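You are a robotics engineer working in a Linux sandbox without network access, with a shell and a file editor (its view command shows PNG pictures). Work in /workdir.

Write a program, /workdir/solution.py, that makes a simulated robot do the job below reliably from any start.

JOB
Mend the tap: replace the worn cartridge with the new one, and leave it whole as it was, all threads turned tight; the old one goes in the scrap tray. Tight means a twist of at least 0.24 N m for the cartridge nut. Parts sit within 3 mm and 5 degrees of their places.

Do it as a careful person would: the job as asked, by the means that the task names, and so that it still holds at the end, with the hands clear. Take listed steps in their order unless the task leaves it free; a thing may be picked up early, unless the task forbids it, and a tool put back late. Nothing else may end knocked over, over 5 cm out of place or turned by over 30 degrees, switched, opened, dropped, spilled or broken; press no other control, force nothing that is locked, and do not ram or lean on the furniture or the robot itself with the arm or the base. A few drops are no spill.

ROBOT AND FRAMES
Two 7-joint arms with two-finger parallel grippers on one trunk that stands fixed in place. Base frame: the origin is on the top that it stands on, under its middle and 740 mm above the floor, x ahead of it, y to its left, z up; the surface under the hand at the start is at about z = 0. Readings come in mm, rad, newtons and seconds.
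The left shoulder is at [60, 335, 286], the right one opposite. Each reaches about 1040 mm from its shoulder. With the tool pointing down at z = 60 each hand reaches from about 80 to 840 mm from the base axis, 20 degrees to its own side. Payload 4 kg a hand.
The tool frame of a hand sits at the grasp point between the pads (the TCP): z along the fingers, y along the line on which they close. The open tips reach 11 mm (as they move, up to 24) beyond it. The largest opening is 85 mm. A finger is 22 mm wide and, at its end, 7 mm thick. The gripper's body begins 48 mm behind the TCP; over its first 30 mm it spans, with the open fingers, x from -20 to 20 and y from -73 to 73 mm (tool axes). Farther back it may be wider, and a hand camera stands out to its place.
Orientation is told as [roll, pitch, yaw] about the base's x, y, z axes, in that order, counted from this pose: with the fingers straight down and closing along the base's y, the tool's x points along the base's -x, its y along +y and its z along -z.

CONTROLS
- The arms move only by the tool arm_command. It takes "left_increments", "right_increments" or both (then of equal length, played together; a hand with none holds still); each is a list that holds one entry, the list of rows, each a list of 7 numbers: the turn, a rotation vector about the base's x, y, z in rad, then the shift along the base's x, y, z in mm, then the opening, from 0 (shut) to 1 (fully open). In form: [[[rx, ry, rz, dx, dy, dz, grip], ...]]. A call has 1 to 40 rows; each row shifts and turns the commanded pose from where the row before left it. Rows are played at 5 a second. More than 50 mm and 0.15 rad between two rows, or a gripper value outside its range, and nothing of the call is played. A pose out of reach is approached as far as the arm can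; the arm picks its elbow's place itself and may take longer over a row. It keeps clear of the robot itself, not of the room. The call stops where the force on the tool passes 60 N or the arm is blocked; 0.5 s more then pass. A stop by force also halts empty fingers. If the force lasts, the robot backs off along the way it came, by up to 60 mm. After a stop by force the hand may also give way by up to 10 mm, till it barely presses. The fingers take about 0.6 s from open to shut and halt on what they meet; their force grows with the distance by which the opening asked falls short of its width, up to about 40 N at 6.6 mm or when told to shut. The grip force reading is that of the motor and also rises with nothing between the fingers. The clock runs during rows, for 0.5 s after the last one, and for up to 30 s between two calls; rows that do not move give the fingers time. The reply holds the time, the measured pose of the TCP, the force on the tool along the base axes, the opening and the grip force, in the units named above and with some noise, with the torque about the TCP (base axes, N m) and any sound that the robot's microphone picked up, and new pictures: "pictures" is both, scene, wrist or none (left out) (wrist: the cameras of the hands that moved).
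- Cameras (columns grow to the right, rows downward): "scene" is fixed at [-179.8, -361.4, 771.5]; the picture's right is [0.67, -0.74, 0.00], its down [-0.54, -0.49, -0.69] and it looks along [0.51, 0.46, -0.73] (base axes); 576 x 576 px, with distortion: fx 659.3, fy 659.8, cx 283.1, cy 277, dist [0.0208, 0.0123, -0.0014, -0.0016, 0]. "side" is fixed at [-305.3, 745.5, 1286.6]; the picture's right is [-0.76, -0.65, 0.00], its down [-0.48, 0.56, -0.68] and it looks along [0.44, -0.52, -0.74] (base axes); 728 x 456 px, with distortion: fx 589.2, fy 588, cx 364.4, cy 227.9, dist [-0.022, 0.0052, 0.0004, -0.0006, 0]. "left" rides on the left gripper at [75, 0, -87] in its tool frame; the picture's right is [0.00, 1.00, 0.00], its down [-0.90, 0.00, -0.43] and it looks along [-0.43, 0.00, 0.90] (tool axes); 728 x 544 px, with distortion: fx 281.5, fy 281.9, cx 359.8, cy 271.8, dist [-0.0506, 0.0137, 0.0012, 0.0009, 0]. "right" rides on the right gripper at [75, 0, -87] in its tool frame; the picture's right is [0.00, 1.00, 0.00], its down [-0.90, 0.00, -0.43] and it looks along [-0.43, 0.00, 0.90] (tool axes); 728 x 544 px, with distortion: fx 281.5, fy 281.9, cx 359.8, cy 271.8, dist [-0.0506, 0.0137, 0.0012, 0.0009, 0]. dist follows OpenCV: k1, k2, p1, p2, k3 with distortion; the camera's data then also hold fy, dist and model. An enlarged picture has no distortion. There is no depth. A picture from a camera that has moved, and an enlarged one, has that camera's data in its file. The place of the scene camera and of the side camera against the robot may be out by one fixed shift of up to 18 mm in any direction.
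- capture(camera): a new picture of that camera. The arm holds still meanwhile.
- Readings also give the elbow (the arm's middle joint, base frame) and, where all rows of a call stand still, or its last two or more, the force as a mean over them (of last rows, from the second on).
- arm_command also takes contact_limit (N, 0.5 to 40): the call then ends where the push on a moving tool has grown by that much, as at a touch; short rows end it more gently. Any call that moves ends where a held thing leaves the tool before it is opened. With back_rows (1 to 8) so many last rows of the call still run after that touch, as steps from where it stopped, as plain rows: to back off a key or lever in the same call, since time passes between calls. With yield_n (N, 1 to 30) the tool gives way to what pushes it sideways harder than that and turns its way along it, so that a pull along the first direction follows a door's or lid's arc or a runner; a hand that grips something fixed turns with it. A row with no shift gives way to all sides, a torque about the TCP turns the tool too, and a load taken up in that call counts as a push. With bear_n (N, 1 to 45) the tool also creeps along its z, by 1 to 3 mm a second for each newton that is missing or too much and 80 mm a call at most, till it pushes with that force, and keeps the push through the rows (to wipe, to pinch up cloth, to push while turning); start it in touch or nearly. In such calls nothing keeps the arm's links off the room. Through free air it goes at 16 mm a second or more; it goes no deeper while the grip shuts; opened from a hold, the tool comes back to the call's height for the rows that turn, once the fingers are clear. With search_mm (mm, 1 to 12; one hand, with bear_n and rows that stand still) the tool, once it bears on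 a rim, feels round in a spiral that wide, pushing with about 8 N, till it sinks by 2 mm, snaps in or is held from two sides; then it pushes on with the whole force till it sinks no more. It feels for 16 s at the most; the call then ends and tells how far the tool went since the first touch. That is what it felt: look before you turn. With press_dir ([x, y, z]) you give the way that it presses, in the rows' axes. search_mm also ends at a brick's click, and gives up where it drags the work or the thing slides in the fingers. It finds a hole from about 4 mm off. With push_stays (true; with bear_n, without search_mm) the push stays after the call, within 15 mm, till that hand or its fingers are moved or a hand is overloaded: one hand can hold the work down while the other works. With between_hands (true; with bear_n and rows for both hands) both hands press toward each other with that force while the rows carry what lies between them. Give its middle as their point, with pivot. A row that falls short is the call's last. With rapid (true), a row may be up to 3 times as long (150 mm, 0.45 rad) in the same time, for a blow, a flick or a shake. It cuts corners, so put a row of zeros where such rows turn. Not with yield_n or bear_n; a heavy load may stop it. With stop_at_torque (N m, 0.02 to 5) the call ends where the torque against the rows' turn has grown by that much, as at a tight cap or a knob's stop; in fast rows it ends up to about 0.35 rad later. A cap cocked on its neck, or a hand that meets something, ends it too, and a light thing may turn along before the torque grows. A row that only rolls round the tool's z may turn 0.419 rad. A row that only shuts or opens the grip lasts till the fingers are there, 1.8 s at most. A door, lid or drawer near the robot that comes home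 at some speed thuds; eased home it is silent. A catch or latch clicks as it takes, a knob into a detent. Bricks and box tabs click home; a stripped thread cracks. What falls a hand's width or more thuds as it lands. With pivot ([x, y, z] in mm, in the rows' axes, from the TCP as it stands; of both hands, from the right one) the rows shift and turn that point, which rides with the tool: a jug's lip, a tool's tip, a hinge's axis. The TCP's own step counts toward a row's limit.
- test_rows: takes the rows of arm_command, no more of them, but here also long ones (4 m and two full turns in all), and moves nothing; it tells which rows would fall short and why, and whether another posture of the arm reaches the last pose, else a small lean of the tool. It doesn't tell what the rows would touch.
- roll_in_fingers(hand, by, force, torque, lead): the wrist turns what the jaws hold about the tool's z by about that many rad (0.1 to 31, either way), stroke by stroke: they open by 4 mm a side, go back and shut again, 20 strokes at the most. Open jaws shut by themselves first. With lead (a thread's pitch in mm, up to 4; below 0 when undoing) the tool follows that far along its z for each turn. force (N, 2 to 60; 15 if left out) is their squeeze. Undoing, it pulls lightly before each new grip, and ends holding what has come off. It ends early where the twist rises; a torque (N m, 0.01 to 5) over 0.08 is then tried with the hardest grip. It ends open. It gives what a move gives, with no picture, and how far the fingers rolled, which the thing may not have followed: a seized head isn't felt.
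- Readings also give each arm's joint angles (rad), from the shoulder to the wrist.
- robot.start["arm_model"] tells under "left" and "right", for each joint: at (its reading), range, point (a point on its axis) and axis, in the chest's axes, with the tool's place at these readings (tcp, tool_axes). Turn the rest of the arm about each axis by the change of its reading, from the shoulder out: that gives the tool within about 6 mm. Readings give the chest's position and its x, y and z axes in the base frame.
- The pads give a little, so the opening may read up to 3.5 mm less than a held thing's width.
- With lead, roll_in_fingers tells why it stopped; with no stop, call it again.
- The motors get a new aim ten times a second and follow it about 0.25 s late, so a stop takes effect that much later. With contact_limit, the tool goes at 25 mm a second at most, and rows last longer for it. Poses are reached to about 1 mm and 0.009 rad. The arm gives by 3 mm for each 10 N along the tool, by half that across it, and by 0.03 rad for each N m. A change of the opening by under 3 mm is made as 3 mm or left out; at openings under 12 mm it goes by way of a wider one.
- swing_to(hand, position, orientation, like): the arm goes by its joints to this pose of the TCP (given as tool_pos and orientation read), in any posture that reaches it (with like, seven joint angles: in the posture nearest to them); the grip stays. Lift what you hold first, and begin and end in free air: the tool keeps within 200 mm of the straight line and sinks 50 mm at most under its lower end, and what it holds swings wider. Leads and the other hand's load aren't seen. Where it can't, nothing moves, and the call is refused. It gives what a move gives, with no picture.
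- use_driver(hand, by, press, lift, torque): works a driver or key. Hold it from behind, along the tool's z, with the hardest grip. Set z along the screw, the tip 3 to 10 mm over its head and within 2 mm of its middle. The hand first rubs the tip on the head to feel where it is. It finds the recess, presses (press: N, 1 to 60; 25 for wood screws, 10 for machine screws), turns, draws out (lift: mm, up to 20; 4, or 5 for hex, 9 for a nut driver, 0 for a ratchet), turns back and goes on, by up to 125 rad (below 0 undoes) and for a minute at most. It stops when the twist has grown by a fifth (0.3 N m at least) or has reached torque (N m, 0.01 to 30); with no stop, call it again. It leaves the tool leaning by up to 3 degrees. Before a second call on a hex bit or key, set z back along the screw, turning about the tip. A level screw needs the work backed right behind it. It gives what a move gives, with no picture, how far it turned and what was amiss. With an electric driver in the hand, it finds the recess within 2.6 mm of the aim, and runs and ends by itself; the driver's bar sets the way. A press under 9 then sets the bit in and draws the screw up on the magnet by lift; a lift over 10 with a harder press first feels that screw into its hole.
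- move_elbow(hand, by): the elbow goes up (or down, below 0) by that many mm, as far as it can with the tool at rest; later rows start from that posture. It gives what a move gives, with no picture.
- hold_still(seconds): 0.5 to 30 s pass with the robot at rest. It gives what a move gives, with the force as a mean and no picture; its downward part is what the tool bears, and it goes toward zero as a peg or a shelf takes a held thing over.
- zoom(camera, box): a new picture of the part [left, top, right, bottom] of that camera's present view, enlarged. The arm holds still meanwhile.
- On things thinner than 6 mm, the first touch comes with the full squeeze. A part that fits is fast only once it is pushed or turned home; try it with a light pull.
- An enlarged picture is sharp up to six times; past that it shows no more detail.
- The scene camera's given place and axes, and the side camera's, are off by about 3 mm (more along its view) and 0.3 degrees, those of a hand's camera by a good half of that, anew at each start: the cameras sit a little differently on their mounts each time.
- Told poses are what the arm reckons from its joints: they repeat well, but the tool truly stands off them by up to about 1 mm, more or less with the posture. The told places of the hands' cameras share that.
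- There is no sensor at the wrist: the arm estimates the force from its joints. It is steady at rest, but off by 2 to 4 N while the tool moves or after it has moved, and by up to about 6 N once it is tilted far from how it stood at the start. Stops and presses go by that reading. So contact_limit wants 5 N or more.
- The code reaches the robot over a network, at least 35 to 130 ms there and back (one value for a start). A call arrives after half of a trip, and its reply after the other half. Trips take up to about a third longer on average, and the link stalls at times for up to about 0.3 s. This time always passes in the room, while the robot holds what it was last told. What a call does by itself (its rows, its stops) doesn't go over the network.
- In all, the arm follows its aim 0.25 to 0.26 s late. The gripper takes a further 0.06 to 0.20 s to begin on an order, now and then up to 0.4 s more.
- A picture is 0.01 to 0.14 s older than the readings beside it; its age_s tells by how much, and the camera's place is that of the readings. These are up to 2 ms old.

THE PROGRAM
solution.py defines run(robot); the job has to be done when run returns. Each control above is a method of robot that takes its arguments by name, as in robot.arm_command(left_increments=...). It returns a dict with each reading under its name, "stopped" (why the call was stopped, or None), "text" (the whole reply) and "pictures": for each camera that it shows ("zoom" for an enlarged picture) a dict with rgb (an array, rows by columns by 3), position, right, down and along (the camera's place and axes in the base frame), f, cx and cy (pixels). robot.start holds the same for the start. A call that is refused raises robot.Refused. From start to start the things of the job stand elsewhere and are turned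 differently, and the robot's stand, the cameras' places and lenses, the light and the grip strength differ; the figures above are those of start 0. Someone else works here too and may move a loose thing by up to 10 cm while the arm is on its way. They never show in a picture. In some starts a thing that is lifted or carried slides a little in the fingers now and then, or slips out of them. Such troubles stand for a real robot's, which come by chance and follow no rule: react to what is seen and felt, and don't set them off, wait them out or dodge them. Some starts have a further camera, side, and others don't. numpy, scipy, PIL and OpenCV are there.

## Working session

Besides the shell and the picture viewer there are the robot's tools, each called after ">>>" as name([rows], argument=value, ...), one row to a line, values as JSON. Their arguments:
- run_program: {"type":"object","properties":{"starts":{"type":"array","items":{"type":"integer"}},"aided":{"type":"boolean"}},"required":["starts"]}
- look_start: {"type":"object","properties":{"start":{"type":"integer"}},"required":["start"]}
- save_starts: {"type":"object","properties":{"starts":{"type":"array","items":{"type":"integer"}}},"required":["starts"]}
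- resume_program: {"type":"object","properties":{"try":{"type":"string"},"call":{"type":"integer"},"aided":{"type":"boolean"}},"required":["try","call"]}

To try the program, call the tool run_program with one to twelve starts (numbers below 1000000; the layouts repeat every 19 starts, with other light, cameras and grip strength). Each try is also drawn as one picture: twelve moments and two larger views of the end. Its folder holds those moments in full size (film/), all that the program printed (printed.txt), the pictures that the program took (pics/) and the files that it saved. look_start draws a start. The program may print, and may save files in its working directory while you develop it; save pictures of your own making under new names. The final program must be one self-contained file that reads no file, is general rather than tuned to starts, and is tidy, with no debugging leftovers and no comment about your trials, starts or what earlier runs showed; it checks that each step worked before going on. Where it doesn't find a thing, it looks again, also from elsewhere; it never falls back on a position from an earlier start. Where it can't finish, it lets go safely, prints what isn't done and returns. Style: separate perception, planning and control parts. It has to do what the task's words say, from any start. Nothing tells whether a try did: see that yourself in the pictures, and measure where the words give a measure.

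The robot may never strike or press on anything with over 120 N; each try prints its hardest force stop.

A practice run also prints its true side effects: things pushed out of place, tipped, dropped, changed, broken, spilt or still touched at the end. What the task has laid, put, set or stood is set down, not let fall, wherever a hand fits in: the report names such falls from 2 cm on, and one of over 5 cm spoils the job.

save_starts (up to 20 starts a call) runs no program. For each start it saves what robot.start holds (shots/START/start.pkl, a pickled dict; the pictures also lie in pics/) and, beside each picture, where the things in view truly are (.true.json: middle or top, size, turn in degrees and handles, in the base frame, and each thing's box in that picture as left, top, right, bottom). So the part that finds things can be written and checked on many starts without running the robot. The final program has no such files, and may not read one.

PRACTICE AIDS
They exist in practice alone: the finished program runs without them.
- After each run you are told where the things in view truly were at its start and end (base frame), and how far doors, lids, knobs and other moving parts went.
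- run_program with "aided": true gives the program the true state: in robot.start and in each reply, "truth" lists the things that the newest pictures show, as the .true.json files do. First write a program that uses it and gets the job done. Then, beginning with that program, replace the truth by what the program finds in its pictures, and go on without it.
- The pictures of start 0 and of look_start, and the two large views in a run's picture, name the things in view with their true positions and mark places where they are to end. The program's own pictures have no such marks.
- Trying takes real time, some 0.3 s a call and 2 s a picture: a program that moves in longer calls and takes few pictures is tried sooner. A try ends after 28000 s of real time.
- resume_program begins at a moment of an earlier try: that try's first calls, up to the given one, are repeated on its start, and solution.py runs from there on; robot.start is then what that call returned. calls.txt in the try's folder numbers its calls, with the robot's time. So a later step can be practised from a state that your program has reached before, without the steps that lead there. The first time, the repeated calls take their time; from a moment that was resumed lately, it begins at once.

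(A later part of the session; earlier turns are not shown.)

```bash
cd /workdir; cat src/25_fit.py; sed -n 305,346p src/60_task.py
```

```text
# ======================================================================================
# Perception: fitting a shape's edges to pictures
# ======================================================================================

# `support` is the share of the shape's visible edges that the pictures bear out.
Fit = namedtuple("Fit", "pose support")
NO_FIT = Fit(None, 0)

# How far a fit may stray from where it began: mm along, then rad about, x, y and z.
FREE = (20, 20, 20, 0.3, 0.3, 0.3)
STANDING = (20, 20, 0.01, 1e-4, 1e-4, 0.3)
PINCHED = (20, 0.15, 20, 0.004, 0.3, 0.3)


def seen_edges(view, shape, T, others, spacing):
    """The shape's edge samples, in its own frame and some pixels apart, that the view shows."""
    step = max(round(4 * spacing / view.scale(carry(T, shape.middle))) / 4, 0.75)
    edges = shape.edges(carry(inverse(T), view.eye), step)
    points = carry(T, edges[:, :3])
    keep = view.shows(view.project(points), 4) & (shape.distance(edges[:, :3]) > -0.3)
    edges, points = edges[keep], points[keep]
    return edges[~view.hidden(points, [(shape, T), *others])]


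def edge_pixels(view, edges, T):
    """Where the edge samples lie in the picture, and which way they run there."""
    points = carry(T, edges[:, :3])
    pixels = view.project(points)
    return pixels, unit(view.project(points + 0.1 * edges[:, 3:] @ T[:3, :3].T) - pixels)


def contrast(a, b):
    return norm(a - b) / (0.5 * norm(a + b) + 60)


def match_edges(view, edges, T, reach):
    """For each edge sample the nearest clear edge within reach mm: place, normal and weight."""
    pixels, along = edge_pixels(view, edges, T)
    across = along[:, ::-1] * (1, -1)
    span = max(reach * view.scale(carry(T, edges[:, :3].mean(0))), 2.5)
    offsets = np.linspace(-span, span, 25)
    blur = max(1.0, span / 7)
    places = pixels[:, None] + across[:, None] * offsets[:, None]

    def change(way):
        return contrast(*(sample(view.blurred(blur), places + s * blur * way[:, None]) for s in (1, -1)))

    sharp = np.maximum(change(across) - 0.7 * change(along), 0)
    inner = sharp[:, 1:-1]
    peaks = (inner >= sharp[:, :-2]) & (inner >= sharp[:, 2:])
    merit = peaks * np.sqrt(np.minimum(inner, 0.3)) * np.exp(-(offsets[1:-1] / span) ** 2)
    rows, best = np.arange(len(sharp)), merit.argmax(1) + 1
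    a, b, c = (sharp[rows, best + k] for k in (-1, 0, 1))
    fine = np.clip(0.5 * (a - c) / np.minimum(a - 2 * b + c, -1e-6), -0.5, 0.5)
    found = pixels + across * (offsets[best] + fine * (offsets[1] - offsets[0]))[:, None]
    return found, across, np.clip((b - 0.012) / 0.05, 0, 1) * (merit.max(1) > 0)


def edge_gaps(shape, T, views, others, reach):
    """Rows of edge point, gap in mm, the gap's slope along x, y and z, weight and mm per pixel."""
    rows = [np.zeros((0, 9))]
    for view in views:
        edges = seen_edges(view, shape, T, others, 6)
        if len(edges):
            found, across, weight = match_edges(view, edges, T, reach)
            points = carry(T, edges[:, :3])
            grain = 1 / view.scale(points.mean(0))
            gaps = [np.sum((view.project(points + d) - found) * across, 1) * grain for d in (0, EX, EY, EZ)]
            rows.append(np.column_stack([points, gaps[0], *(g - gaps[0] for g in gaps[1:]), weight,
                                         np.full(len(points), grain)]))
    return np.split(np.vstack(rows), [3, 4, 7, 8], axis=1)


def refine(shape, start, views, others, leeway, axes, reach):
    """Robust Gauss-Newton on the gaps between the shape's edges and those in the pictures."""
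    T = start
    to_leeway = np.kron(np.eye(2), axes.T) / np.array(leeway)[:, None]
    stiffness = to_leeway.T @ to_leeway
    for reach in np.geomspace(reach, 0.9, 5):
        points, gap, slope, weight, grain = edge_gaps(shape, T, views, others, reach)
        pivot = carry(T, shape.pivot)
        jacobian = np.hstack([slope, np.cross(points - pivot, slope)])
        strayed = np.r_[pivot - carry(start, shape.pivot), rotation_between(start, T)][:, None]
        step = np.zeros((6, 1))
        for _ in range(4):
            trust = weight / (1 + ((gap + jacobian @ step) / np.maximum(0.3 * reach, grain)) ** 2)
            step = -np.linalg.solve(jacobian.T @ (trust * jacobian) + stiffness,
                                    jacobian.T @ (trust * gap) + stiffness @ strayed)
        T = nudged(T, pivot, step[:3, 0], step[3:, 0])
    _, gap, _, weight, grain = edge_gaps(shape, T, views, others, 1.2)
    borne = weight * np.exp(-(gap / np.maximum(0.45, 1.2 * grain)) ** 2)
    return Fit(T, borne.sum() / (len(borne) + 15))


def edge_maps(view, shrink):
    """The shrunk picture's edge strength for eight directions of an edge, less the clutter."""
    small = cv2.resize(view.rgb, None, fx=shrink, fy=shrink, interpolation=cv2.INTER_AREA)
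    small = cv2.GaussianBlur(small, (0, 0), 0.8)
    gx, gy = cv2.Sobel(small, -1, 1, 0) / 4, cv2.Sobel(small, -1, 0, 1) / 4
    across = [norm(gy * np.cos(a) - gx * np.sin(a)) / (norm(small) + 60) for a in np.arange(8) * np.pi / 8]
    maps = [np.clip((across[k] - 0.7 * across[k - 4] - 0.01) / 0.1, 0, 1) for k in range(8)]
    maps = np.array([cv2.GaussianBlur(cv2.dilate(m, disc(1)), (0, 0), 0.7) for m in maps])
    return maps - cv2.GaussianBlur(maps.mean(0), (0, 0), 5)


def best_starts(shape, starts, shifts, views, grain):
    """Tries each start at each of the shifts, `grain` mm apart; gives the poses, best first."""
    middle = carry(starts[0], shape.middle)
    shrinks = [min(1.0, 2.2 / (grain * view.scale(middle))) for view in views]
    maps = [edge_maps(view, shrink) for view, shrink in zip(views, shrinks)]
    ranked = []
    for T in starts:
        total, count = np.zeros(len(shifts)), 10
        middle = carry(T, shape.middle)
        for view, shrink, strength in zip(views, shrinks, maps):
            pixels, along = edge_pixels(view, seen_edges(view, shape, T, [], 3.5 / shrink), T)
            bins = np.round(np.arctan2(along[:, 1], along[:, 0]) * 8 / np.pi).astype(int) % 8
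            moves = view.project(middle + shifts) - view.project(middle)
            growth = view.scale(middle + shifts) / view.scale(middle)
            centre = view.project(middle)
            places = (centre + (pixels - centre) * growth[:, None, None] + moves[:, None] + 0.5) * shrink
            u, v = (np.clip(places[..., k].astype(int), 0, strength.shape[2 - k] - 1) for k in (0, 1))
            total += strength[bins, v, u].sum(1)
            count += len(pixels)
        ranked.append((total.max() / count, shifted(T, shifts[total.argmax()])))
    return [T for _, T in sorted(ranked, key=lambda r: -r[0])]


def spun_to_dots(part, T, views, others):
    """The pose turned about its own axis so that its dots lie on the red and the blue one."""
    spins = [T @ upright((0, 0, 0), a) for a in np.radians(np.arange(0, 360, 4))]
    dots = np.array([carry(S, part.dots) for S in spins])
    score = np.zeros(len(spins))
    for view in views:
        for k, colour in enumerate(("red", "blue")):
            size = 1.2 * view.scale(dots[0, k])
            tint = cv2.GaussianBlur(np.clip(view.tint(colour), 0, 1), (0, 0), max(size, 0.5))
            score += sample(tint, view.project(dots[:, k])) * ~view.hidden(dots[:, k], [(part, T), *others])
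    return spins[score.argmax()] if score.max() > 0.15 else T


def locate(shape, starts, shifts, views, others, leeway, grain=1.5, axes=np.eye(3), tries=3):
    """The best fit of the shape from among the starts and their shifts."""
    starts = best_starts(shape, starts, shifts, views, grain)[:tries]
    best = max((refine(shape, T, views, others, leeway, axes, 1.5 * grain) for T in starts),
               key=lambda fit: fit.support)
    if shape in (NEW, WORN):
        return refine(shape, spun_to_dots(shape, best.pose, views, others), views, others, leeway, axes, 1.5)
    return best


def better(unmoved, moved):
    return moved if moved.support > unmoved.support + 0.02 else unmoved


def spins_of(part, step):
    """Enough turns about its axis to cover all looks of the part."""
    return np.arange(0, part.period - 1e-6, step) if part.period else np.zeros(1)


def locate_standing(part, T, views, others, reach=9):
    """Fits a part that stands upright near pose T, at any turn."""
    starts = [T @ upright((0, 0, 0), a) for a in spins_of(part, 0.2 if part is not LEVER else 0.09)]
    shifts = lattice(ticks_within(reach, 1.5), ticks_within(reach, 1.5), [0])
    return better(refine(part, T, views, others, STANDING, np.eye(3), 1.5),
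                  locate(part, starts, shifts, views, others, STANDING))


def locate_near(part, T, views, others):
    """Fits a part that lies about at pose T, however it may lean."""
    return better(refine(part, T, views, others, FREE, np.eye(3), 1.5),
                  locate(part, [T], lattice(*[ticks_within(4.5, 1.5)] * 3), views, others, FREE))


def locate_held(part, T, view):
    """Fits a part between the pads, where it may have slid and swung from pose T."""
    axes = view.hand[:3, :3]
    pinch = carry(view.hand, (0, 0, tip_reach(view.opening) - 7))
    spins = np.radians({LEVER: [0, -6, 6], NUT: [0, -15, 15, 30]}.get(part, [0]))
    starts = [nudged(T @ upright((0, 0, 0), spin), pinch, 0, axes[:, 1] * swing)
              for swing in np.radians([0, -5, 5, -10, 10, -16, 16, -23, 23, -30, 30]) for spin in spins]
    shifts = lattice(ticks_within(9, 1.5), [0], ticks_within(9, 1.5)) @ axes.T
    T, support = better(refine(part, T, [view], [], PINCHED, axes, 1.5),
                        locate(part, starts, shifts, [view], [], PINCHED, axes=axes))
    if view.opening < STEM + 2:  # the pads lie flat on the square stem, and may hide the dots
        T = T @ upright((0, 0, 0), wrap(yaw_of(inverse(T) @ view.hand), np.pi / 2))
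    return Fit(T, support)


def attitudes(part):
    """Batches of the ways in which a part may be turned, the likelier first, with how far to look for each."""
    def every_way(tilt, spin, count):
        return [turn(EZ, way) @ turn(EY, tilt) @ turn(EZ, spin) for way in np.arange(count) * 2 * np.pi / count]

    if part is LEVER:  # its long handle needs fine turns, and may be what has caught the eye
        yield [axes for tilt, spin in LEVER_RESTS for axes in every_way(tilt, spin, 90)], 45
    for tilts in ((0, 13), (28, 46, 68, 90), (112, 135, 160, 180)):
        yield [axes for tilt in np.radians(tilts) for spin in spins_of(part, 0.3 if part is LEVER else 0.5)
               for axes in every_way(tilt, spin, max(1, round(20 * np.sin(tilt))))], 24


def locate_anyhow(part, spot, levels, views, others):
    """Fits a part that lies in any way near the spot, its lowest point on one of the levels."""
    best, level = NO_FIT, np.mean(levels)
    for turns, reach in attitudes(part):
        starts = [pose(np.r_[spot[:2] - (axes @ part.pivot)[:2], level - (part.skin @ axes[2]).min()], axes)
                  for axes in turns]
        shifts = lattice(ticks_within(reach, 3), ticks_within(reach, 3), np.subtract(levels, level))
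        fit = locate(part, starts, shifts, views, others, FREE, grain=3, tries=5)
        if part is LEVER:
            starts = [fit.pose @ upright((0, 0, 0), spin) for spin in spins_of(part, 0.05)]
            fit = better(fit, locate(part, starts, lattice(*[ticks_within(2, 2)] * 3), views, others, FREE, grain=2))
        best = better(best, fit) if best.support else fit
        if best.support > 0.55:
            break
    return best


        for goal in self.planner.viewpoints(spot, 130, 3):
            if self.travel(goal):
                views.append(self.arm.look_at(spot, part.radius + 28))
        fit = locate_anyhow(part, spot, levels, views, self.world.others(part)) if len(views) > 1 else NO_FIT
        if fit.support < SURE or fit.pose[2, 3] < 80 and self.world.overlaps(part, fit.pose):
            return NO_FIT
        return fit if has_its_colour(part, fit.pose, views) else NO_FIT

    def check_load(self):
        """Sees how the part sits in the fingers now; tells whether that is as before."""
        arm = self.arm
        part, before = arm.load
        view = self.look_at(part, arm.pose @ before)
        fit = locate_held(part, view.hand @ before, view)
        if fit.support < SURE:
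            raise Mishap(f"it does not show how the {part.name} sits in the fingers")
        arm.load = Load(part, nearest_alike(part, inverse(view.hand) @ fit.pose, before))
        return alike(before, arm.load.pose, 2.5, 0.06)

    def check_tray(self):
        """Sees from over the tray whether it is still there, and else finds it anew."""
        arm = self.arm
        T, others = self.world.places.pop(TRAY), self.world.others(TRAY)
        others.append((arm.load.part, arm.pose @ arm.load.pose))
        fit = locate(TRAY, [T], lattice(ticks_within(6, 3), ticks_within(6, 3), [0]), [arm.look()], others, STANDING, 3)
        if fit.support > 0.25 and apart(fit.pose, T)[0] < 6:
            self.world.places[TRAY] = T
            return True
        arm.go(raised(arm.pose, 280 - arm.pose[2, 3]))
        self.find_tray([arm.look()])
        return False

    # ---- Handling a part --------------------------------------------------------------

    def approach(self, part, targets, pitch=np.pi):
        """Goes to stand off from the best grasp that takes the part to one of the targets; gives that grasp."""
        for _ in range(TRIES):
            grasp = self.planner.grasp(part, self.world.places[part], targets, pitch)
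            if grasp is None:
                break
            hand = self.world.places[part] @ grasp.pose
            if self.travel(backed(hand, STAND_OFF), hand):
```

```bash
cd /workdir; cat src/15_things.py; cat dev/tail.py
```

```text
# ======================================================================================
# The things of the job. The tap's frame lies on the table under its axis; the lever
# points along -x and the red dots lie toward +y. A seated part has the same axes.
# ======================================================================================

# A way to hold a part: the pads' middle lies `height` up its axis, the fingertips reach
# `bite` beyond that, and the jaws close across `width` at one of the `spins`.
Grip = namedtuple("Grip", "height bite width spins cost")
FACETS = np.radians(np.arange(7.5, 360, 15))
FLATS = np.radians(np.arange(0, 360, 60))
STEM = 9


class Part(Shape):
    """A loose part. `seat` is the height of its foot in the tap, `period` the turn after
    which its outline repeats, and `dots` the (height, radius) of its red and blue dot."""

    def __init__(self, name, solids, seat, grips, period, dots=None):
        self.dots = None if dots is None else np.array([(0, 8, dots[0]), (0, -8, dots[0])])
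        super().__init__(solids, [] if dots is None else [(centre, dots[1]) for centre in self.dots])
        self.name, self.seat, self.grips, self.period = name, seat, grips, period


def cartridge(name):
    solids = [Lathe([(0, 4), (17.5, 4), (17.5, 34.7), (16.5, 35.7), (12, 35.7), (12, 51.4), (11.1, 52.3), (0, 52.3)]),
              Box((-STEM / 2, -STEM / 2, 52.3), (STEM / 2, STEM / 2, 68.3))]
    square = np.arange(4) * np.pi / 2
    grips = [Grip(61, 6.5, STEM, square, 0.2), Grip(65, 5, STEM, square, 0.6),
             Grip(46, 5, 24, FACETS, 0.0), Grip(49, 4, 24, FACETS, 0.5),
             Grip(22, 8, 35, FACETS, 0.1), Grip(31, 5, 35, FACETS, 0.5), Grip(11, 5, 35, FACETS, 0.5)]
    part = Part(name, solids, 87, grips, np.pi / 2, (52.4, 2.6))
    part.skin = np.vstack([part.skin, circle_edge(14, 0, 7)[:, :3]])  # the pegs under its base
    return part


LEVER = Part("lever",
             [Lathe([(0, 0), (22.5, 0), (22.5, 20.9), (19.4, 24), (0, 24)]),
              Box((-68.2, -9, -7), (0, 9, 0), pose((-16.1, 0, 23.9), turn(EY, np.radians(6))))],
             144, [Grip(12, 7, 45, FACETS[[0, 11, 12, 23]], 0), Grip(12, 7, 45, FACETS, 0.3)], 2 * np.pi, (24.5, 3))
LEVER_RESTS = np.radians([(0, 0), (176, 0), (90, 99.3), (90, -99.3)])  # its tilt and spin on level ground
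DOME = Part("dome cover",
            [Lathe([(21.5, 0), (24, 0), (23.9, 12.1), (22.55, 16.85), (9.45, 18.55), (9.45, 15.55), (20.5, 14)])],
            125.2, [Grip(9, 5, 47.7, FACETS, 0)], 0)
NUT = Part("cartridge nut",
           [Hexagon(34.1, 5.6, 16.3, 12.45), Lathe([(12.45, 0), (17.4, 0), (17.4, 6.5), (12.45, 6.5)])],
           122, [Grip(11, 4.8, 34.1, FLATS, 0), Grip(11, 4.8, 39.4, FLATS + np.pi / 6, 0.7)], np.pi / 3)
NEW = cartridge("new cartridge")
WORN = cartridge("worn cartridge")

SLAB = Shape([Box((-70, -110, 18), (90, 110, 38))])
BODY = Shape([Lathe([(0, 38), (24, 38), (24, 124.2), (23.2, 125), (19.5, 125), (18, 123.5), (18, 87), (0, 87)])])
SPOUT = Shape([rod((20, 0, 67), (160, 0, 128.5), 8.5), rod((163, 0, 136), (170, 0, 96), 11)])
BLOCK = Shape([Box((-30, -75, 0), (30, 75, 20))])
TRAY_FLOOR = 4
TRAY_WALLS = Shape([Box((-65, s * 47, 0), (65, s * 50, 30)) for s in (-1, 1)]
                   + [Box((s * 62, -50, 0), (s * 65, 50, 30)) for s in (-1, 1)])
TRAY = Shape([Box((-65, -50, 0), (65, 50, TRAY_FLOOR)), *TRAY_WALLS.solids])
TOPS = (SLAB, 38), (BLOCK, 20), (TRAY, TRAY_FLOOR)
LEAFLET_FACE = Box((-210, 0, 0), (210, 12, 297), pose(axes=turn(EX, -0.48)))
LEAFLET = Shape([LEAFLET_FACE, Box((-210, 105, 0), (210, 150, 190))])
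THREAD_PITCH = 1.0
THREAD_TURNS = 3
BOARD_HEIGHT = 20

# The robot's own fixed parts, in the base frame, and its hands.
TRUNK = Shape([rod((0, 0, 0), (0, 0, 75), 48), Box((-112, -36, 72), (72, 36, 100)),
               rod((0, 0, 95), (-130, 0, 560), 22)])
ARM_FEET = [Shape([rod((60, y, 0), (60, y, 345), 55)]) for y in (330, -330)]
WIDEST = 85


def tip_reach(opening):
    """How far the fingertips reach beyond the TCP: they swing on links as the jaws move."""
    return np.sqrt(57.5 ** 2 - (opening / 2 - 5.7) ** 2) - 33.2


@functools.lru_cache(maxsize=None)
def gripper(opening):
    """The hand's shape in the tool frame, in two pieces: the fingertips and the rest."""
    tip, half = tip_reach(opening), opening / 2
    crank = 0.8 * (1 - opening / WIDEST) - 0.13
    knuckle = np.array([30.6 + 31.8 * np.cos(crank), -83.5 + 31.8 * np.sin(crank)])
    inner, outer = np.array([half + 7.5, tip - 44.5]), np.array([half + 25.5, tip - 51])

    def link(a, b, width, side):
        angle = np.arctan2(-side * (b[0] - a[0]), b[1] - a[1])
        frame = pose((0, side * a[0], a[1]), turn(EX, angle))
        return Box((-width, -6, -5), (width, 6, norm(b - a) + 5), frame)

    tips, rest = [], [Box((-20, -40, -80), (20, 40, -48)), rod((0, 0, -135), (0, 0, -76), 42),
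                      rod((0, 0, -350), (0, 0, -135), 48),
                      Box((55, -16, -135), (89, 16, -81)), Box((40, -46, -190), (85, 46, -140)),
                      Box((-54, -25, -150), (-35, 25, -88))]
    for side in (-1, 1):
        tips += [Box((-11, side * half, tip - 37.5), (11, side * (half + 7), tip)),
                 Box((-11, side * (half + 7), tip - 40), (11, side * (half + 15), tip - 6))]
        rest += [link(inner, outer, 14, side), link(outer, knuckle, 14, side),
                 link(np.array([13.2, -77.5]), inner, 19.5, side),
                 link(np.array([30.6, -83.5]), knuckle, 14, side)]
    return Shape(tips), Shape(rest)


OTHER_HAND = Shape([solid for piece in gripper(WIDEST) for solid in piece.solids])



# ---------------------------------------------------------------- development only
import sys as _sys, time as _time, pickle as _pickle, traceback as _tb
np.set_printoptions(precision=2, suppress=True, linewidth=220)
import builtins as _b
_log = open('log.txt', 'w')
def print(*a, **k):
    k.pop('file', None); _b.print(*a, file=_log, flush=True, **k)
    if a and isinstance(a[0], str) and a[0].startswith(('Could', 'The tap', 'real', 'Trace', 'Trying')): _b.print(*[str(x)[-300:] for x in a])
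FOOT0, FOOT1 = ARM_FEET
_G = globals(); _n = [0]; _ctx = {}
def _name(s): return next((k for k in ('LEVER','DOME','NUT','NEW','WORN','SLAB','BLOCK','TRAY','SPOUT','BODY','TRUNK','LEAFLET','FOOT0','FOOT1','OTHER_HAND') if _G[k] is s), '?')
def _P(T): return '(%.2f %.2f %.2f|y%.1f t%.1f)' % (*T[:3,3], np.degrees(yaw_of(T)), np.degrees(min(tilt_of(T),np.pi-tilt_of(T)) if T[2,2]<-.999 else tilt_of(T)))
def _draw(view, shape, T, others):
    im = np.ascontiguousarray(np.clip(view.rgb,0,255).astype(np.uint8))
    e = seen_edges(view, shape, T, others, 9)
    for u, v in view.project(carry(T, e[:, :3])): cv2.circle(im, (int(u*8), int(v*8)), 12, (0,255,0), -1, cv2.LINE_AA, 3)
    return im
def _wrap_loc(fn):
    f = _G[fn]
    def g(part, *a, **k):
        t0=_time.time(); r = f(part, *a, **k); _n[0] += 1
        views = [x for x in a if isinstance(x, View)] or [x for x in a if isinstance(x, list) and x and isinstance(x[0], View)][0]
        others = next((x for x in a if isinstance(x, list) and x and isinstance(x[0], tuple)), [])
        extra = ''
        if fn == 'locate_held':
            h0, h1 = inverse(views[0].hand) @ a[0], inverse(views[0].hand) @ r.pose
            extra = 'moved %s %s' % (carry(h1,part.pivot)-carry(h0,part.pivot), np.degrees(rotation_between(h0, h1)))
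        print('  #%d %s %s %s s=%.2f %s [%.1fs]' % (_n[0], fn[7:], _name(part), _P(r.pose), r.support, extra, _time.time()-t0))
        cv2.imwrite('f%02d_%s_%s.jpg' % (_n[0], fn[7:], _name(part)), np.hstack([cv2.resize(_draw(v, part, r.pose, others), (546,408), interpolation=cv2.INTER_AREA) for v in views])[..., ::-1], [1, 80])
        _pickle.dump(dict(fn=fn, part=_name(part), args=[x for x in a if isinstance(x, np.ndarray) or (isinstance(x,list) and x and isinstance(x[0],(int,float)))], others=[(_name(s), T) for s, T in others], views=[v._src for v in views], result=tuple(r)), open('f%02d.pkl' % _n[0], 'wb'))
        return r
    _G[fn] = g
for _f in ('locate_standing','locate_near','locate_held','locate_anyhow'): _wrap_loc(_f)
_vi = View.__init__
def _vinit(self, picture, slant, balance=1.0, opening=None):
    _vi(self, picture, slant, balance, opening)
    self._src = dict(picture={k: v for k, v in picture.items() if k != 'rgb'}, slant=slant, balance=balance, opening=opening, jpg=cv2.imencode('.jpg', picture['rgb'], [1, 96])[1])
View.__init__ = _vinit
_call = Arm.call
def _c(self, control, **a):
    r = _call(self, control, **a); _ctx['calls'] = _ctx.get('calls', 0) + 1
    ex = [l for l in self.reading['text'].split('\n') if l and not l.startswith(('left_','right_','t:','chest','stop')) and 'joints allow' not in l]
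    opts = {k: v for k, v in a.items() if 'increments' not in k and k != 'hand'}
    if opts or r or ex or VERBOSE:
        print('    t%.0f %s %s %s w%.1f F%s q%s %s %s' % (self.reading['t'], self.side[0] + ' ' + control[:4], opts, _P(self.pose), self.opening, self.read('wrist_force'), self.read('joint angles'), (r or '')[:100], [e[:150] for e in ex] or ''))
    return r
Arm.call = _c
def _wrap_m(cls, fn, show):
    f = getattr(cls, fn)
    def g(self, *a, **k):
        t0=_time.time(); r = f(self, *a, **k); print(' ', fn, show(self, a, r), '[%.1fs]' % (_time.time()-t0)); return r
    setattr(cls, fn, g)
_wrap_m(Planner, 'grasp', lambda s, a, r: (_name(a[0]), r and ('w%.0f p%.0f c%.1f' % (r.width, np.degrees(r.pitch), r.cost), _P(s.world.places[a[0]] @ r.pose))))
_wrap_m(Planner, 'parking', lambda s, a, r: (len(r), sorted({(round(t.pose[0,3]), round(t.pose[1,3]), round(float(t.cost),1)) for t in r}, key=lambda x: x[2])[:3]))
_wrap_m(Mender, 'lower_to', lambda s, a, r: '%.2f %s' % (r, _P(s.arm.pose @ s.arm.load.pose)))
def _map(s):
    h = s.world.table.ceiling; im = cv2.applyColorMap(np.clip(h/400*255,0,255).astype(np.uint8), cv2.COLORMAP_JET); im = cv2.resize(im, None, fx=4, fy=4, interpolation=0)
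    for sh, T in s.world.others():
        for p in carry(T, sh.skin): cv2.circle(im, (int((p[1]+900)*.4), int((p[0]+300)*.4)), 0, (255,255,255))
    for a in s.arms.values():
        cv2.line(im, *[(int((p[1]+900)*.4), int((p[0]+300)*.4)) for p in (a.reach.shoulder, a.pose[:3,3])], (255,0,255), 2)
    cv2.imwrite('map.png', im[::-1, ::-1])
    return s.arm.side, _P(s.tap), {_name(k): _P(T) for k, T in s.world.others() if _name(k) in ('TRAY','BLOCK','NEW','SPOUT','LEAFLET')}
_wrap_m(Mender, 'survey', lambda s, a, r: _map(s))
_travel = Mender.travel
def _tr(self, goal, *onward):
    t0 = _time.time(); r = _travel(self, goal, *onward)
    if not r: print('  travel failed', _P(self.arm.pose), '->', _P(goal), 'routes', len(list(itertools.islice(self.planner.routes(self.arm.pose, goal, self.arm.opening, self.arm.load), 4))), _ctx.get('test', '')[:200], '[%.1fs]' % (_time.time()-t0))
    return r
Mender.travel = _tr
_cal = calibrate
def calibrate(s):
    r = _cal(s); print('  calibrate', len(s), r[0][:3,3], np.degrees(rotation_between(pose(), r[0])), r[1], '%.2f' % r[2]); return r
class _Pk(_pickle.Pickler):
    def persistent_id(self, o):
        if isinstance(o, Shape): return _name(o) if _name(o) != '?' else None
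        if o is _ctx.get('robot'): return 'robot'
class _Un(_pickle.Unpickler):
    def persistent_load(self, k): return _ctx['robot'] if k == 'robot' else _G[k]
    def find_class(self, m, n): return _G[n] if n in _G and isinstance(_G[n], type) and not m.startswith(('numpy', 'builtins')) else super().find_class(m, n)
class _Count:
    def __init__(self, r): self._r, self.start, self.Refused, self.n = r, r.start, r.Refused, 0
    def __getattr__(self, k):
        f = getattr(self._r, k)
        def g(**a):
            self.n += 1; r = f(**a)
            if k == 'test_rows': _ctx['test'] = r['text']
            if r.get('t', 0) > self.start.get('t', 0) + CAP: raise KeyboardInterrupt('time cap')
            return r
        return g
import types as _types
_mod = _types.ModuleType('devsol'); _mod.__dict__.update(_G); _sys.modules['devsol'] = _mod
for _o in list(_G.values()):
    if isinstance(_o, type) and _o.__module__ == __name__: _o.__module__ = 'devsol'
_steps = Mender.steps
def _msteps(self):
    out = []
    for k, (name, step) in enumerate(_steps(self)):
        def g(k=k, name=name, step=step):
            if RESUME and k <= RESUME[1]:
                if k == RESUME[1]:
                    self.__dict__.update(_Un(open(RESUME[0] + '/state%d.pkl' % k, 'rb')).load())
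                    self.surveyed = dict(self.surveyed); self.vain_searches = 0
                    for a in self.arms.values(): a.reading = self.robot.start
                return
            step()
            for v in self.panorama + [a.first_view for a in self.arms.values()]: v.blurs = {}
            if SAVE: _Pk(open('state%d.pkl' % k, 'wb')).dump(self.__dict__)
            print('== step %d done (%s) call %d t=%.0f' % (k, name, self.robot.n, self.arm.reading['t']))
        out.append((name, g))
    return out
Mender.steps = _msteps
_mi = Mender.__init__
def _minit(self, robot):
    if RESUME: self.robot = robot
    else: _mi(self, robot)
Mender.__init__ = _minit
RESUME = None
SAVE = True
CAP = 2000
_run = run
VERBOSE = True
def run(robot):
    t0 = _time.time()
    robot = _ctx['robot'] = _Count(robot)
    try: _run(robot)
    except (Exception, KeyboardInterrupt): print('Traceback', _tb.format_exc())
    import resource
    print('real %.0fs cpu %.0fs calls %d mem %d MB' % (_time.time()-t0, _time.process_time(), _ctx.get('calls', 0), resource.getrusage(resource.RUSAGE_SELF).ru_maxrss / 1024))
FORCE_DRAG = False
_ap = Mender.approach; _forced = {}
def _app(self, part, targets, pitch=np.pi):
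    if FORCE_DRAG and not self.on_tap(part) and _forced.get(part, 0) < 3:
        _forced[part] = _forced.get(part, 0) + 1; return None
    return _ap(self, part, targets, pitch)
Mender.approach = _app
```

```bash
cd /workdir; sed -n 1,75p runs/061_start131/log.txt | cut -c1-230; grep -n "calibrate\|survey" runs/061_start*/log.txt | cut -c1-260
```

```text
    t8 r swin {'position': [332.26778020978725, -317.5650490468132, 365.885686819954], 'orientation': [0, 0, np.float64(-0.7958125062314478)], 'like': [np.float64(0.04578014735834629), 0.1, 0, np.float64(1.785), 0, np.float64(1.47
    t9 r arm_ {} (331.15 -317.28 439.59|y-45.5 t0.0) w85.0 F[-0.4  0.7  0.2] q[-0.03 -0.09 -0.06  1.52 -0.01  1.71  2.32]  
    t12 r arm_ {} (210.54 -554.71 440.66|y-105.5 t0.0) w85.0 F[1.3 0.6 1.9] q[-0.53 -0.12  0.38  1.54  0.04  1.71  2.22]  
    t14 r arm_ {} (17.76 -592.65 439.87|y-149.1 t0.2) w85.0 F[ 0.4 -0.3  2.3] q[-0.81 -0.18  0.74  1.55  0.12  1.72  2.1 ]  
    t16 l arm_ {} (370.16 72.24 415.01|y0.2 t0.3) w85.0 F[ 0.1  0.9 -0.9] q[ 0.73  0.21  0.06  1.27 -0.02  1.66  2.46]  
    t17 l arm_ {} (320.25 -80.81 350.01|y-15.9 t0.0) w85.0 F[ 1.1  1.  -1.4] q[ 0.95  0.43 -0.09  1.18  0.04  1.54  2.38]  
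    t18 l arm_ {} (319.85 -80.21 330.41|y-15.9 t0.0) w85.0 F[-0.5 -1.3  1.4] q[ 0.97  0.43 -0.06  1.24  0.02  1.48  2.39]  
    t21 l arm_ {} (319.14 -80.60 329.74|y53.1 t0.3) w85.0 F[ 0.8 -0.2  1. ] q[ 1.12  0.43  0.18  1.24 -0.07  1.49  1.27]  
    t24 l arm_ {} (318.45 -80.14 329.70|y121.7 t0.1) w85.0 F[0.5 1.2 0.2] q[ 1.27  0.44  0.43  1.25 -0.17  1.5   0.15]  
    t26 l arm_ {} (319.17 -79.20 330.66|y-169.2 t0.0) w85.0 F[ 1.4 -0.1 -0.3] q[ 1.41  0.47  0.68  1.26 -0.29  1.51 -0.95]  
    t29 l arm_ {} (319.81 -80.15 329.69|y-100.7 t0.2) w85.0 F[0.4 0.4 0.2] q[ 1.55  0.53  0.97  1.26 -0.43  1.56 -2.04]  
    t31 l arm_ {} (319.96 -80.28 224.97|y-106.7 t0.0) w85.0 F[-0.2  1.   0.1] q[ 1.56  0.6   0.92  1.51 -0.48  1.27 -1.86]  
    t34 l arm_ {} (320.07 -81.65 224.73|y167.4 t0.4) w85.0 F[ 0.5  1.5 -0.2] q[ 1.34  0.52  0.52  1.5  -0.26  1.2  -0.56]  
    t37 l arm_ {} (320.22 -81.50 224.62|y76.3 t0.3) w85.0 F[-0.8  0.6 -0.2] q[ 1.11  0.49  0.16  1.49 -0.08  1.18  0.88]  
    t40 l arm_ {} (320.46 -81.44 224.96|y-10.3 t0.1) w85.0 F[0.7 1.1 0.7] q[ 0.87  0.5  -0.2   1.48  0.1   1.17  2.23]  
  calibrate 9 [-1.17 -0.77  4.05] [0.08 0.1  0.05] [320.54 -79.01] 0.31
    t46 l arm_ {} (319.97 -80.77 224.79|y-10.0 t0.0) w85.0 F[0.6 1.1 0.4] q[ 0.87  0.5  -0.2   1.48  0.1   1.17  2.22]  
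    t49 l arm_ {} (434.95 -114.87 182.79|y-7.9 t0.1) w85.0 F[-1.4  1.7  0.4] q[ 0.8   0.75 -0.15  1.15  0.11  1.24  2.34]  
    t54 l arm_ {} (433.69 -115.85 183.37|y129.4 t0.0) w85.0 F[ 0.   0.5 -0.8] q[ 1.07  0.76  0.41  1.17 -0.29  1.27  0.21]  
    t58 l arm_ {} (433.98 -115.30 182.79|y-115.8 t0.0) w85.0 F[-0.1 -0.2 -0.5] q[ 1.27  0.85  0.87  1.18 -0.63  1.37 -1.58]  
  #1 anyhow NEW (441.88 -119.42 -0.94|y-2.1 t0.4) s=0.57  [1.0s]
  survey ('left', '(320.54 -79.01 0.00|y0.1 t0.0)', {'SPOUT': '(320.54 -79.01 0.00|y-33.9 t0.0)', 'BLOCK': '(390.30 -308.95 0.00|y-0.0 t0.0)', 'LEAFLET': '(519.13 107.04 -0.00|y-83.2 t0.0)', 'TRAY': '(182.03 -165.53 -0.00|y91.4 t0
== step 0 done (find the tap, the tray and the new cartridge) call 45 t=58
  parking (80, [(401, 161, 1.1), (401, 221, 1.6), (361, 121, 1.7)]) [0.0s]
  grasp ('LEVER', ('w45 p0 c0.0', '(320.54 -79.01 170.79|y172.6 t0.0)')) [0.1s]
    t61 l move {'by': 300} (434.79 -113.84 182.33|y-115.8 t0.4) w85.0 F[0.1 1.8 0.5] q[ 0.95  0.75  0.17  1.16 -0.13  1.25 -1.91]  ['left hand out of reach, approached as far as the arm can: row 1']
    t65 l arm_ {} (321.41 -80.16 231.24|y172.9 t0.2) w85.0 F[-0.8  0.2 -2. ] q[ 0.93  0.48 -0.13  1.48  0.07  1.18 -0.94]  
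    t66 l arm_ {} (321.31 -80.17 231.24|y172.5 t0.2) w61.1 F[-0.3  1.4 -1.5] q[ 0.92  0.48 -0.13  1.48  0.07  1.18 -0.93]  
  #2 standing LEVER (320.77 -78.52 144.00|y-0.3 t0.0) s=0.63  [0.4s]
    t68 l arm_ {} (321.96 -78.98 203.52|y172.4 t0.3) w61.1 F[ 2.7  0.8 -1.6] q[ 0.92  0.52 -0.13  1.52  0.07  1.11 -0.93]  
    t70 l arm_ {'contact_limit': 9} (319.96 -78.28 169.63|y172.4 t0.1) w61.1 F[ 0.4 -0.1  0. ] q[ 0.93  0.55 -0.12  1.58  0.08  1.01 -0.94]  
    t70 l arm_ {} (320.16 -78.18 171.03|y172.4 t0.1) w61.1 F[0.5 1.5 0.6] q[ 0.93  0.55 -0.12  1.58  0.08  1.02 -0.94]  
    t71 l arm_ {} (321.56 -78.19 170.92|y172.0 t0.3) w61.1 F[ 1.8  2.1 -0.2] q[ 0.92  0.55 -0.13  1.57  0.07  1.02 -0.92]  
    t73 l arm_ {} (321.66 -78.29 170.92|y171.9 t0.3) w44.5 F[ 1.4  1.5 -0.1] q[ 0.92  0.55 -0.13  1.57  0.07  1.02 -0.92]  
    t75 l arm_ {} (320.96 -78.39 231.22|y171.9 t0.3) w44.5 F[ 0.9  0.1 -1.9] q[ 0.92  0.48 -0.13  1.48  0.06  1.19 -0.92]  ['heard: pop']
  #3 held LEVER (319.19 -78.23 201.62|y-0.7 t0.0) s=0.69 moved [-1.04 -0.09  2.4 ] [-0.01 -0.06  0.47] [0.3s]
  parking (80, [(401, 161, 1.1), (401, 221, 1.6), (361, 121, 1.7)]) [0.0s]
    t80 l arm_ {} (402.53 158.43 89.05|y142.6 t0.4) w44.5 F[-0.4 -1.1 -1.4] q[ 0.36  0.51 -0.14  2.02  0.12  0.62  0.07]  
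  #4 held LEVER (400.50 160.46 59.81|y-29.6 t0.0) s=0.81 moved [-0.12 -0.08  0.18] [-0.02 -0.19 -0.49] [0.3s]
    t83 l arm_ {'contact_limit': 12} (401.91 160.26 41.21|y142.0 t0.3) w44.5 F[ 2.6 -2.1  0.2] q[ 0.38  0.62 -0.11  2.06  0.15  0.48  0.06]  
  #5 held LEVER (400.81 161.47 11.64|y-30.1 t0.0) s=0.77 moved [ 0.08 -0.05 -0.08] [-0.01  0.12 -0.01] [0.2s]
    t84 l arm_ {} (402.39 160.07 41.37|y142.0 t0.0) w44.5 F[ 2.5 -2.   0.2] q[ 0.38  0.61 -0.11  2.06  0.15  0.48  0.06]  
    t85 l arm_ {} (401.39 159.38 41.56|y142.5 t0.3) w44.5 F[ 1.2 -2.2 -1.4] q[ 0.38  0.61 -0.12  2.07  0.14  0.47  0.06]  
    t87 l arm_ {'contact_limit': 6} (401.89 159.77 26.97|y141.9 t0.2) w44.5 F[ 0.7  2.  -1.3] q[ 0.39  0.65 -0.1   2.07  0.15  0.44  0.05]  
  lower_to -2.46 (400.56 161.18 -2.46|y-30.2 t0.0) [3.7s]
    t88 l arm_ {} (401.99 159.77 27.06|y141.9 t0.7) w60.3 F[-1.2  0.5  1.8] q[ 0.38  0.65 -0.11  2.06  0.15  0.45  0.06]  
    t90 l arm_ {} (402.99 159.47 87.66|y141.9 t0.7) w60.3 F[2.3 1.9 0.2] q[ 0.35  0.52 -0.15  2.01  0.12  0.63  0.09]  
  #6 standing LEVER (401.57 159.81 -0.00|y-29.5 t0.0) s=0.56  [0.4s]
== step 1 done (take off the lever) call 68 t=90
  parking (96, [(421, 341, 3.1), (421, 281, 3.2), (441, 81, 3.6)]) [0.0s]
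  grasp ('DOME', ('w48 p0 c0.0', '(320.54 -79.01 150.56|y127.6 t0.0)')) [0.4s]
    t94 l arm_ {} (320.71 -79.30 209.97|y127.4 t0.5) w60.3 F[ 1.7  1.  -3.3] q[ 0.82  0.53 -0.29  1.5   0.17  1.14 -0.23]  
    t95 l arm_ {} (320.81 -79.20 210.16|y127.4 t0.3) w63.7 F[ 2.   0.7 -2.1] q[ 0.82  0.52 -0.3   1.51  0.17  1.13 -0.23]  
  #7 standing DOME (320.74 -78.21 125.20|y1.2 t0.0) s=0.47  [0.1s]
    t96 l arm_ {} (320.65 -78.16 181.90|y127.9 t0.4) w63.7 F[ 0.7  1.  -1.7] q[ 0.83  0.56 -0.28  1.55  0.18  1.06 -0.25]  
    t98 l arm_ {'contact_limit': 9} (320.66 -78.46 150.48|y127.5 t0.3) w63.7 F[2.1 1.1 1.2] q[ 0.82  0.59 -0.28  1.6   0.19  0.97 -0.24]  
    t100 l arm_ {} (321.35 -78.06 150.99|y127.5 t0.0) w47.6 F[1.8 0.8 0.4] q[ 0.82  0.59 -0.28  1.6   0.19  0.97 -0.25]  
    t102 l arm_ {} (320.85 -78.46 211.39|y127.5 t0.2) w47.6 F[ 0.1  0.4 -2. ] q[ 0.81  0.52 -0.3   1.51  0.16  1.14 -0.22]  ['heard: pop']
  #8 held DOME (319.68 -77.36 182.88|y-1.4 t0.2) s=0.82 moved [-1.46 -0.15  2.9 ] [-0.05  0.31  1.46] [0.3s]
  parking (96, [(421, 341, 3.1), (421, 281, 3.2), (441, 81, 3.6)]) [0.0s]
    t107 l arm_ {} (421.77 341.86 88.08|y-172.6 t0.2) w47.6 F[1.4 0.7 1.4] q[ 0.01  0.47  0.06  2.09 -0.05  0.58 -0.05]  
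  #9 held DOME (420.84 342.11 59.68|y57.5 t0.0) s=0.76 moved [ 0.04 -0.02 -0.  ] [-0.04  0.22  2.59] [0.2s]
    t110 l arm_ {'contact_limit': 12} (423.11 340.96 40.46|y-172.4 t0.3) w47.6 F[0.8 2.  1.4] q[ 0.    0.59  0.05  2.13 -0.06  0.43 -0.04]  
  #10 held DOME (421.49 340.95 11.35|y57.4 t0.1) s=0.72 moved [ 0.09 -0.01 -0.1 ] [-0.03  0.23  2.73] [0.2s]
    t111 l arm_ {} (422.04 340.77 40.93|y-173.0 t0.8) w47.6 F[1.2 0.4 0.5] q[ 0.    0.59  0.04  2.12 -0.06  0.45 -0.04]  
    t112 l arm_ {} (422.73 340.77 39.63|y-172.5 t0.8) w47.6 F[ 1.5  1.6 -0.6] q[ 0.    0.59  0.05  2.12 -0.06  0.45 -0.04]  
    t114 l arm_ {'contact_limit': 6} (423.03 340.97 26.93|y-172.5 t0.8) w47.6 F[ 0.9  0.2 -0.4] q[ 0.    0.62  0.04  2.12 -0.06  0.41 -0.04]  
  lower_to -1.64 (421.14 340.92 -1.64|y60.1 t0.0) [2.6s]
    t115 l arm_ {} (423.03 340.97 27.03|y-172.5 t0.8) w63.2 F[ 0.4  0.4 -0.4] q[ 0.    0.62  0.04  2.12 -0.06  0.41 -0.04]  
    t116 l arm_ {} (423.34 341.27 86.83|y-172.6 t0.8) w63.2 F[ 0.   0.3 -1.2] q[ 0.01  0.48  0.06  2.08 -0.05  0.59 -0.05]  
  #11 standing DOME (421.68 340.24 -0.00|y59.5 t0.0) s=0.46  [0.1s]
== step 2 done (take off the dome cover) call 88 t=116
  parking (96, [(441, 81, 3.6), (161, 1, 3.8), (321, 101, 3.8)]) [0.0s]
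  grasp ('NUT', ('w34 p0 c0.0', '(320.54 -79.01 151.37|y120.1 t0.0)')) [0.2s]
    t122 l arm_ {} (320.61 -80.11 211.52|y120.2 t0.0) w63.2 F[ 0.6  0.9 -0.4] q[ 0.79  0.53 -0.34  1.51  0.18  1.14 -0.12]  
runs/061_start127/log.txt:15:  calibrate 9 [-0.38 -0.75  0.97] [-0.03  0.1   0.03] [319.04 120.14] 0.08
runs/061_start127/log.txt:21:  survey ('left', '(319.04 120.14 0.00|y-0.2 t0.0)', {'SPOUT': '(319.04 120.14 0.00|y-34.2 t0.0)', 'BLOCK': '(388.56 -110.10 0.00|y-0.2 t0.0)', 'LEAFLET': '(484.79 308.62 0.00|y-81.5 t0.0)', 'TRAY': '(169.13 -94.72 -0.00|y112.0 t0.
runs/061_start128/log.txt:14:  calibrate 9 [-1.46 -2.14  0.38] [ 0.1  -0.05  0.01] [ 353.7  -184.13] 0.14
runs/061_start128/log.txt:21:  survey ('right', '(353.70 -184.13 0.00|y44.9 t0.0)', {'SPOUT': '(353.70 -184.13 0.00|y10.9 t0.0)', 'BLOCK': '(566.89 -297.70 0.00|y44.9 t0.0)', 'LEAFLET': '(341.64 67.89 0.00|y-49.4 t0.0)', 'TRAY': '(240.92 -477.78 -0.00|y140.1 t
runs/061_start129/log.txt:15:  calibrate 9 [-0.03 -0.86  2.44] [-0.09  0.1   0.06] [320.65 120.81] 0.11
runs/061_start129/log.txt:23:  survey ('left', '(320.65 120.81 0.00|y0.2 t0.0)', {'SPOUT': '(320.65 120.81 0.00|y-33.8 t0.0)', 'BLOCK': '(392.11 -109.11 0.00|y0.0 t0.0)', 'LEAFLET': '(485.98 317.78 0.00|y-92.6 t0.0)', 'TRAY': '(114.90 -112.83 -0.00|y106.5 t0.0
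runs/061_start130/log.txt:17:  calibrate 9 [ 0.43  1.57 -2.83] [ 0.09 -0.25 -0.1 ] [320.93  20.36] 0.12
runs/061_start130/log.txt:23:  survey ('left', '(320.93 20.36 0.00|y-0.2 t0.0)', {'SPOUT': '(320.93 20.36 0.00|y-34.2 t0.0)', 'BLOCK': '(390.55 -209.50 0.00|y-0.3 t0.0)', 'LEAFLET': '(523.40 245.38 -0.00|y-101.0 t0.0)', 'TRAY': '(89.96 -143.96 -0.00|y89.8 t0.0
runs/061_start131/log.txt:16:  calibrate 9 [-1.17 -0.77  4.05] [0.08 0.1  0.05] [320.54 -79.01] 0.31
runs/061_start131/log.txt:22:  survey ('left', '(320.54 -79.01 0.00|y0.1 t0.0)', {'SPOUT': '(320.54 -79.01 0.00|y-33.9 t0.0)', 'BLOCK': '(390.30 -308.95 0.00|y-0.0 t0.0)', 'LEAFLET': '(519.13 107.04 -0.00|y-83.2 t0.0)', 'TRAY': '(182.03 -165.53 -0.00|y91.4 t0.
runs/061_start132/log.txt:14:  calibrate 9 [ 0.63 -0.48 -0.71] [ 0.08 -0.1  -0.06] [ 353.3  -183.98] 0.12
runs/061_start132/log.txt:21:  survey ('right', '(353.30 -183.98 0.00|y44.5 t0.0)', {'SPOUT': '(353.30 -183.98 0.00|y10.5 t0.0)', 'BLOCK': '(564.36 -298.06 0.00|y44.5 t0.0)', 'LEAFLET': '(329.24 58.28 -0.00|y-35.4 t0.0)', 'TRAY': '(234.69 -445.78 -0.00|y172.6 
runs/061_start133/log.txt:15:  calibrate 9 [ 2.37 -1.07 -1.27] [ 0.16 -0.12 -0.07] [320.96  19.83] 0.11
runs/061_start133/log.txt:21:  survey ('left', '(320.96 19.83 0.00|y0.2 t0.0)', {'SPOUT': '(320.96 19.83 0.00|y-33.8 t0.0)', 'BLOCK': '(391.86 -210.31 0.00|y0.1 t0.0)', 'LEAFLET': '(564.30 208.12 -0.00|y-85.4 t0.0)', 'TRAY': '(146.64 -56.08 -0.00|y132.3 t0.0)'
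```

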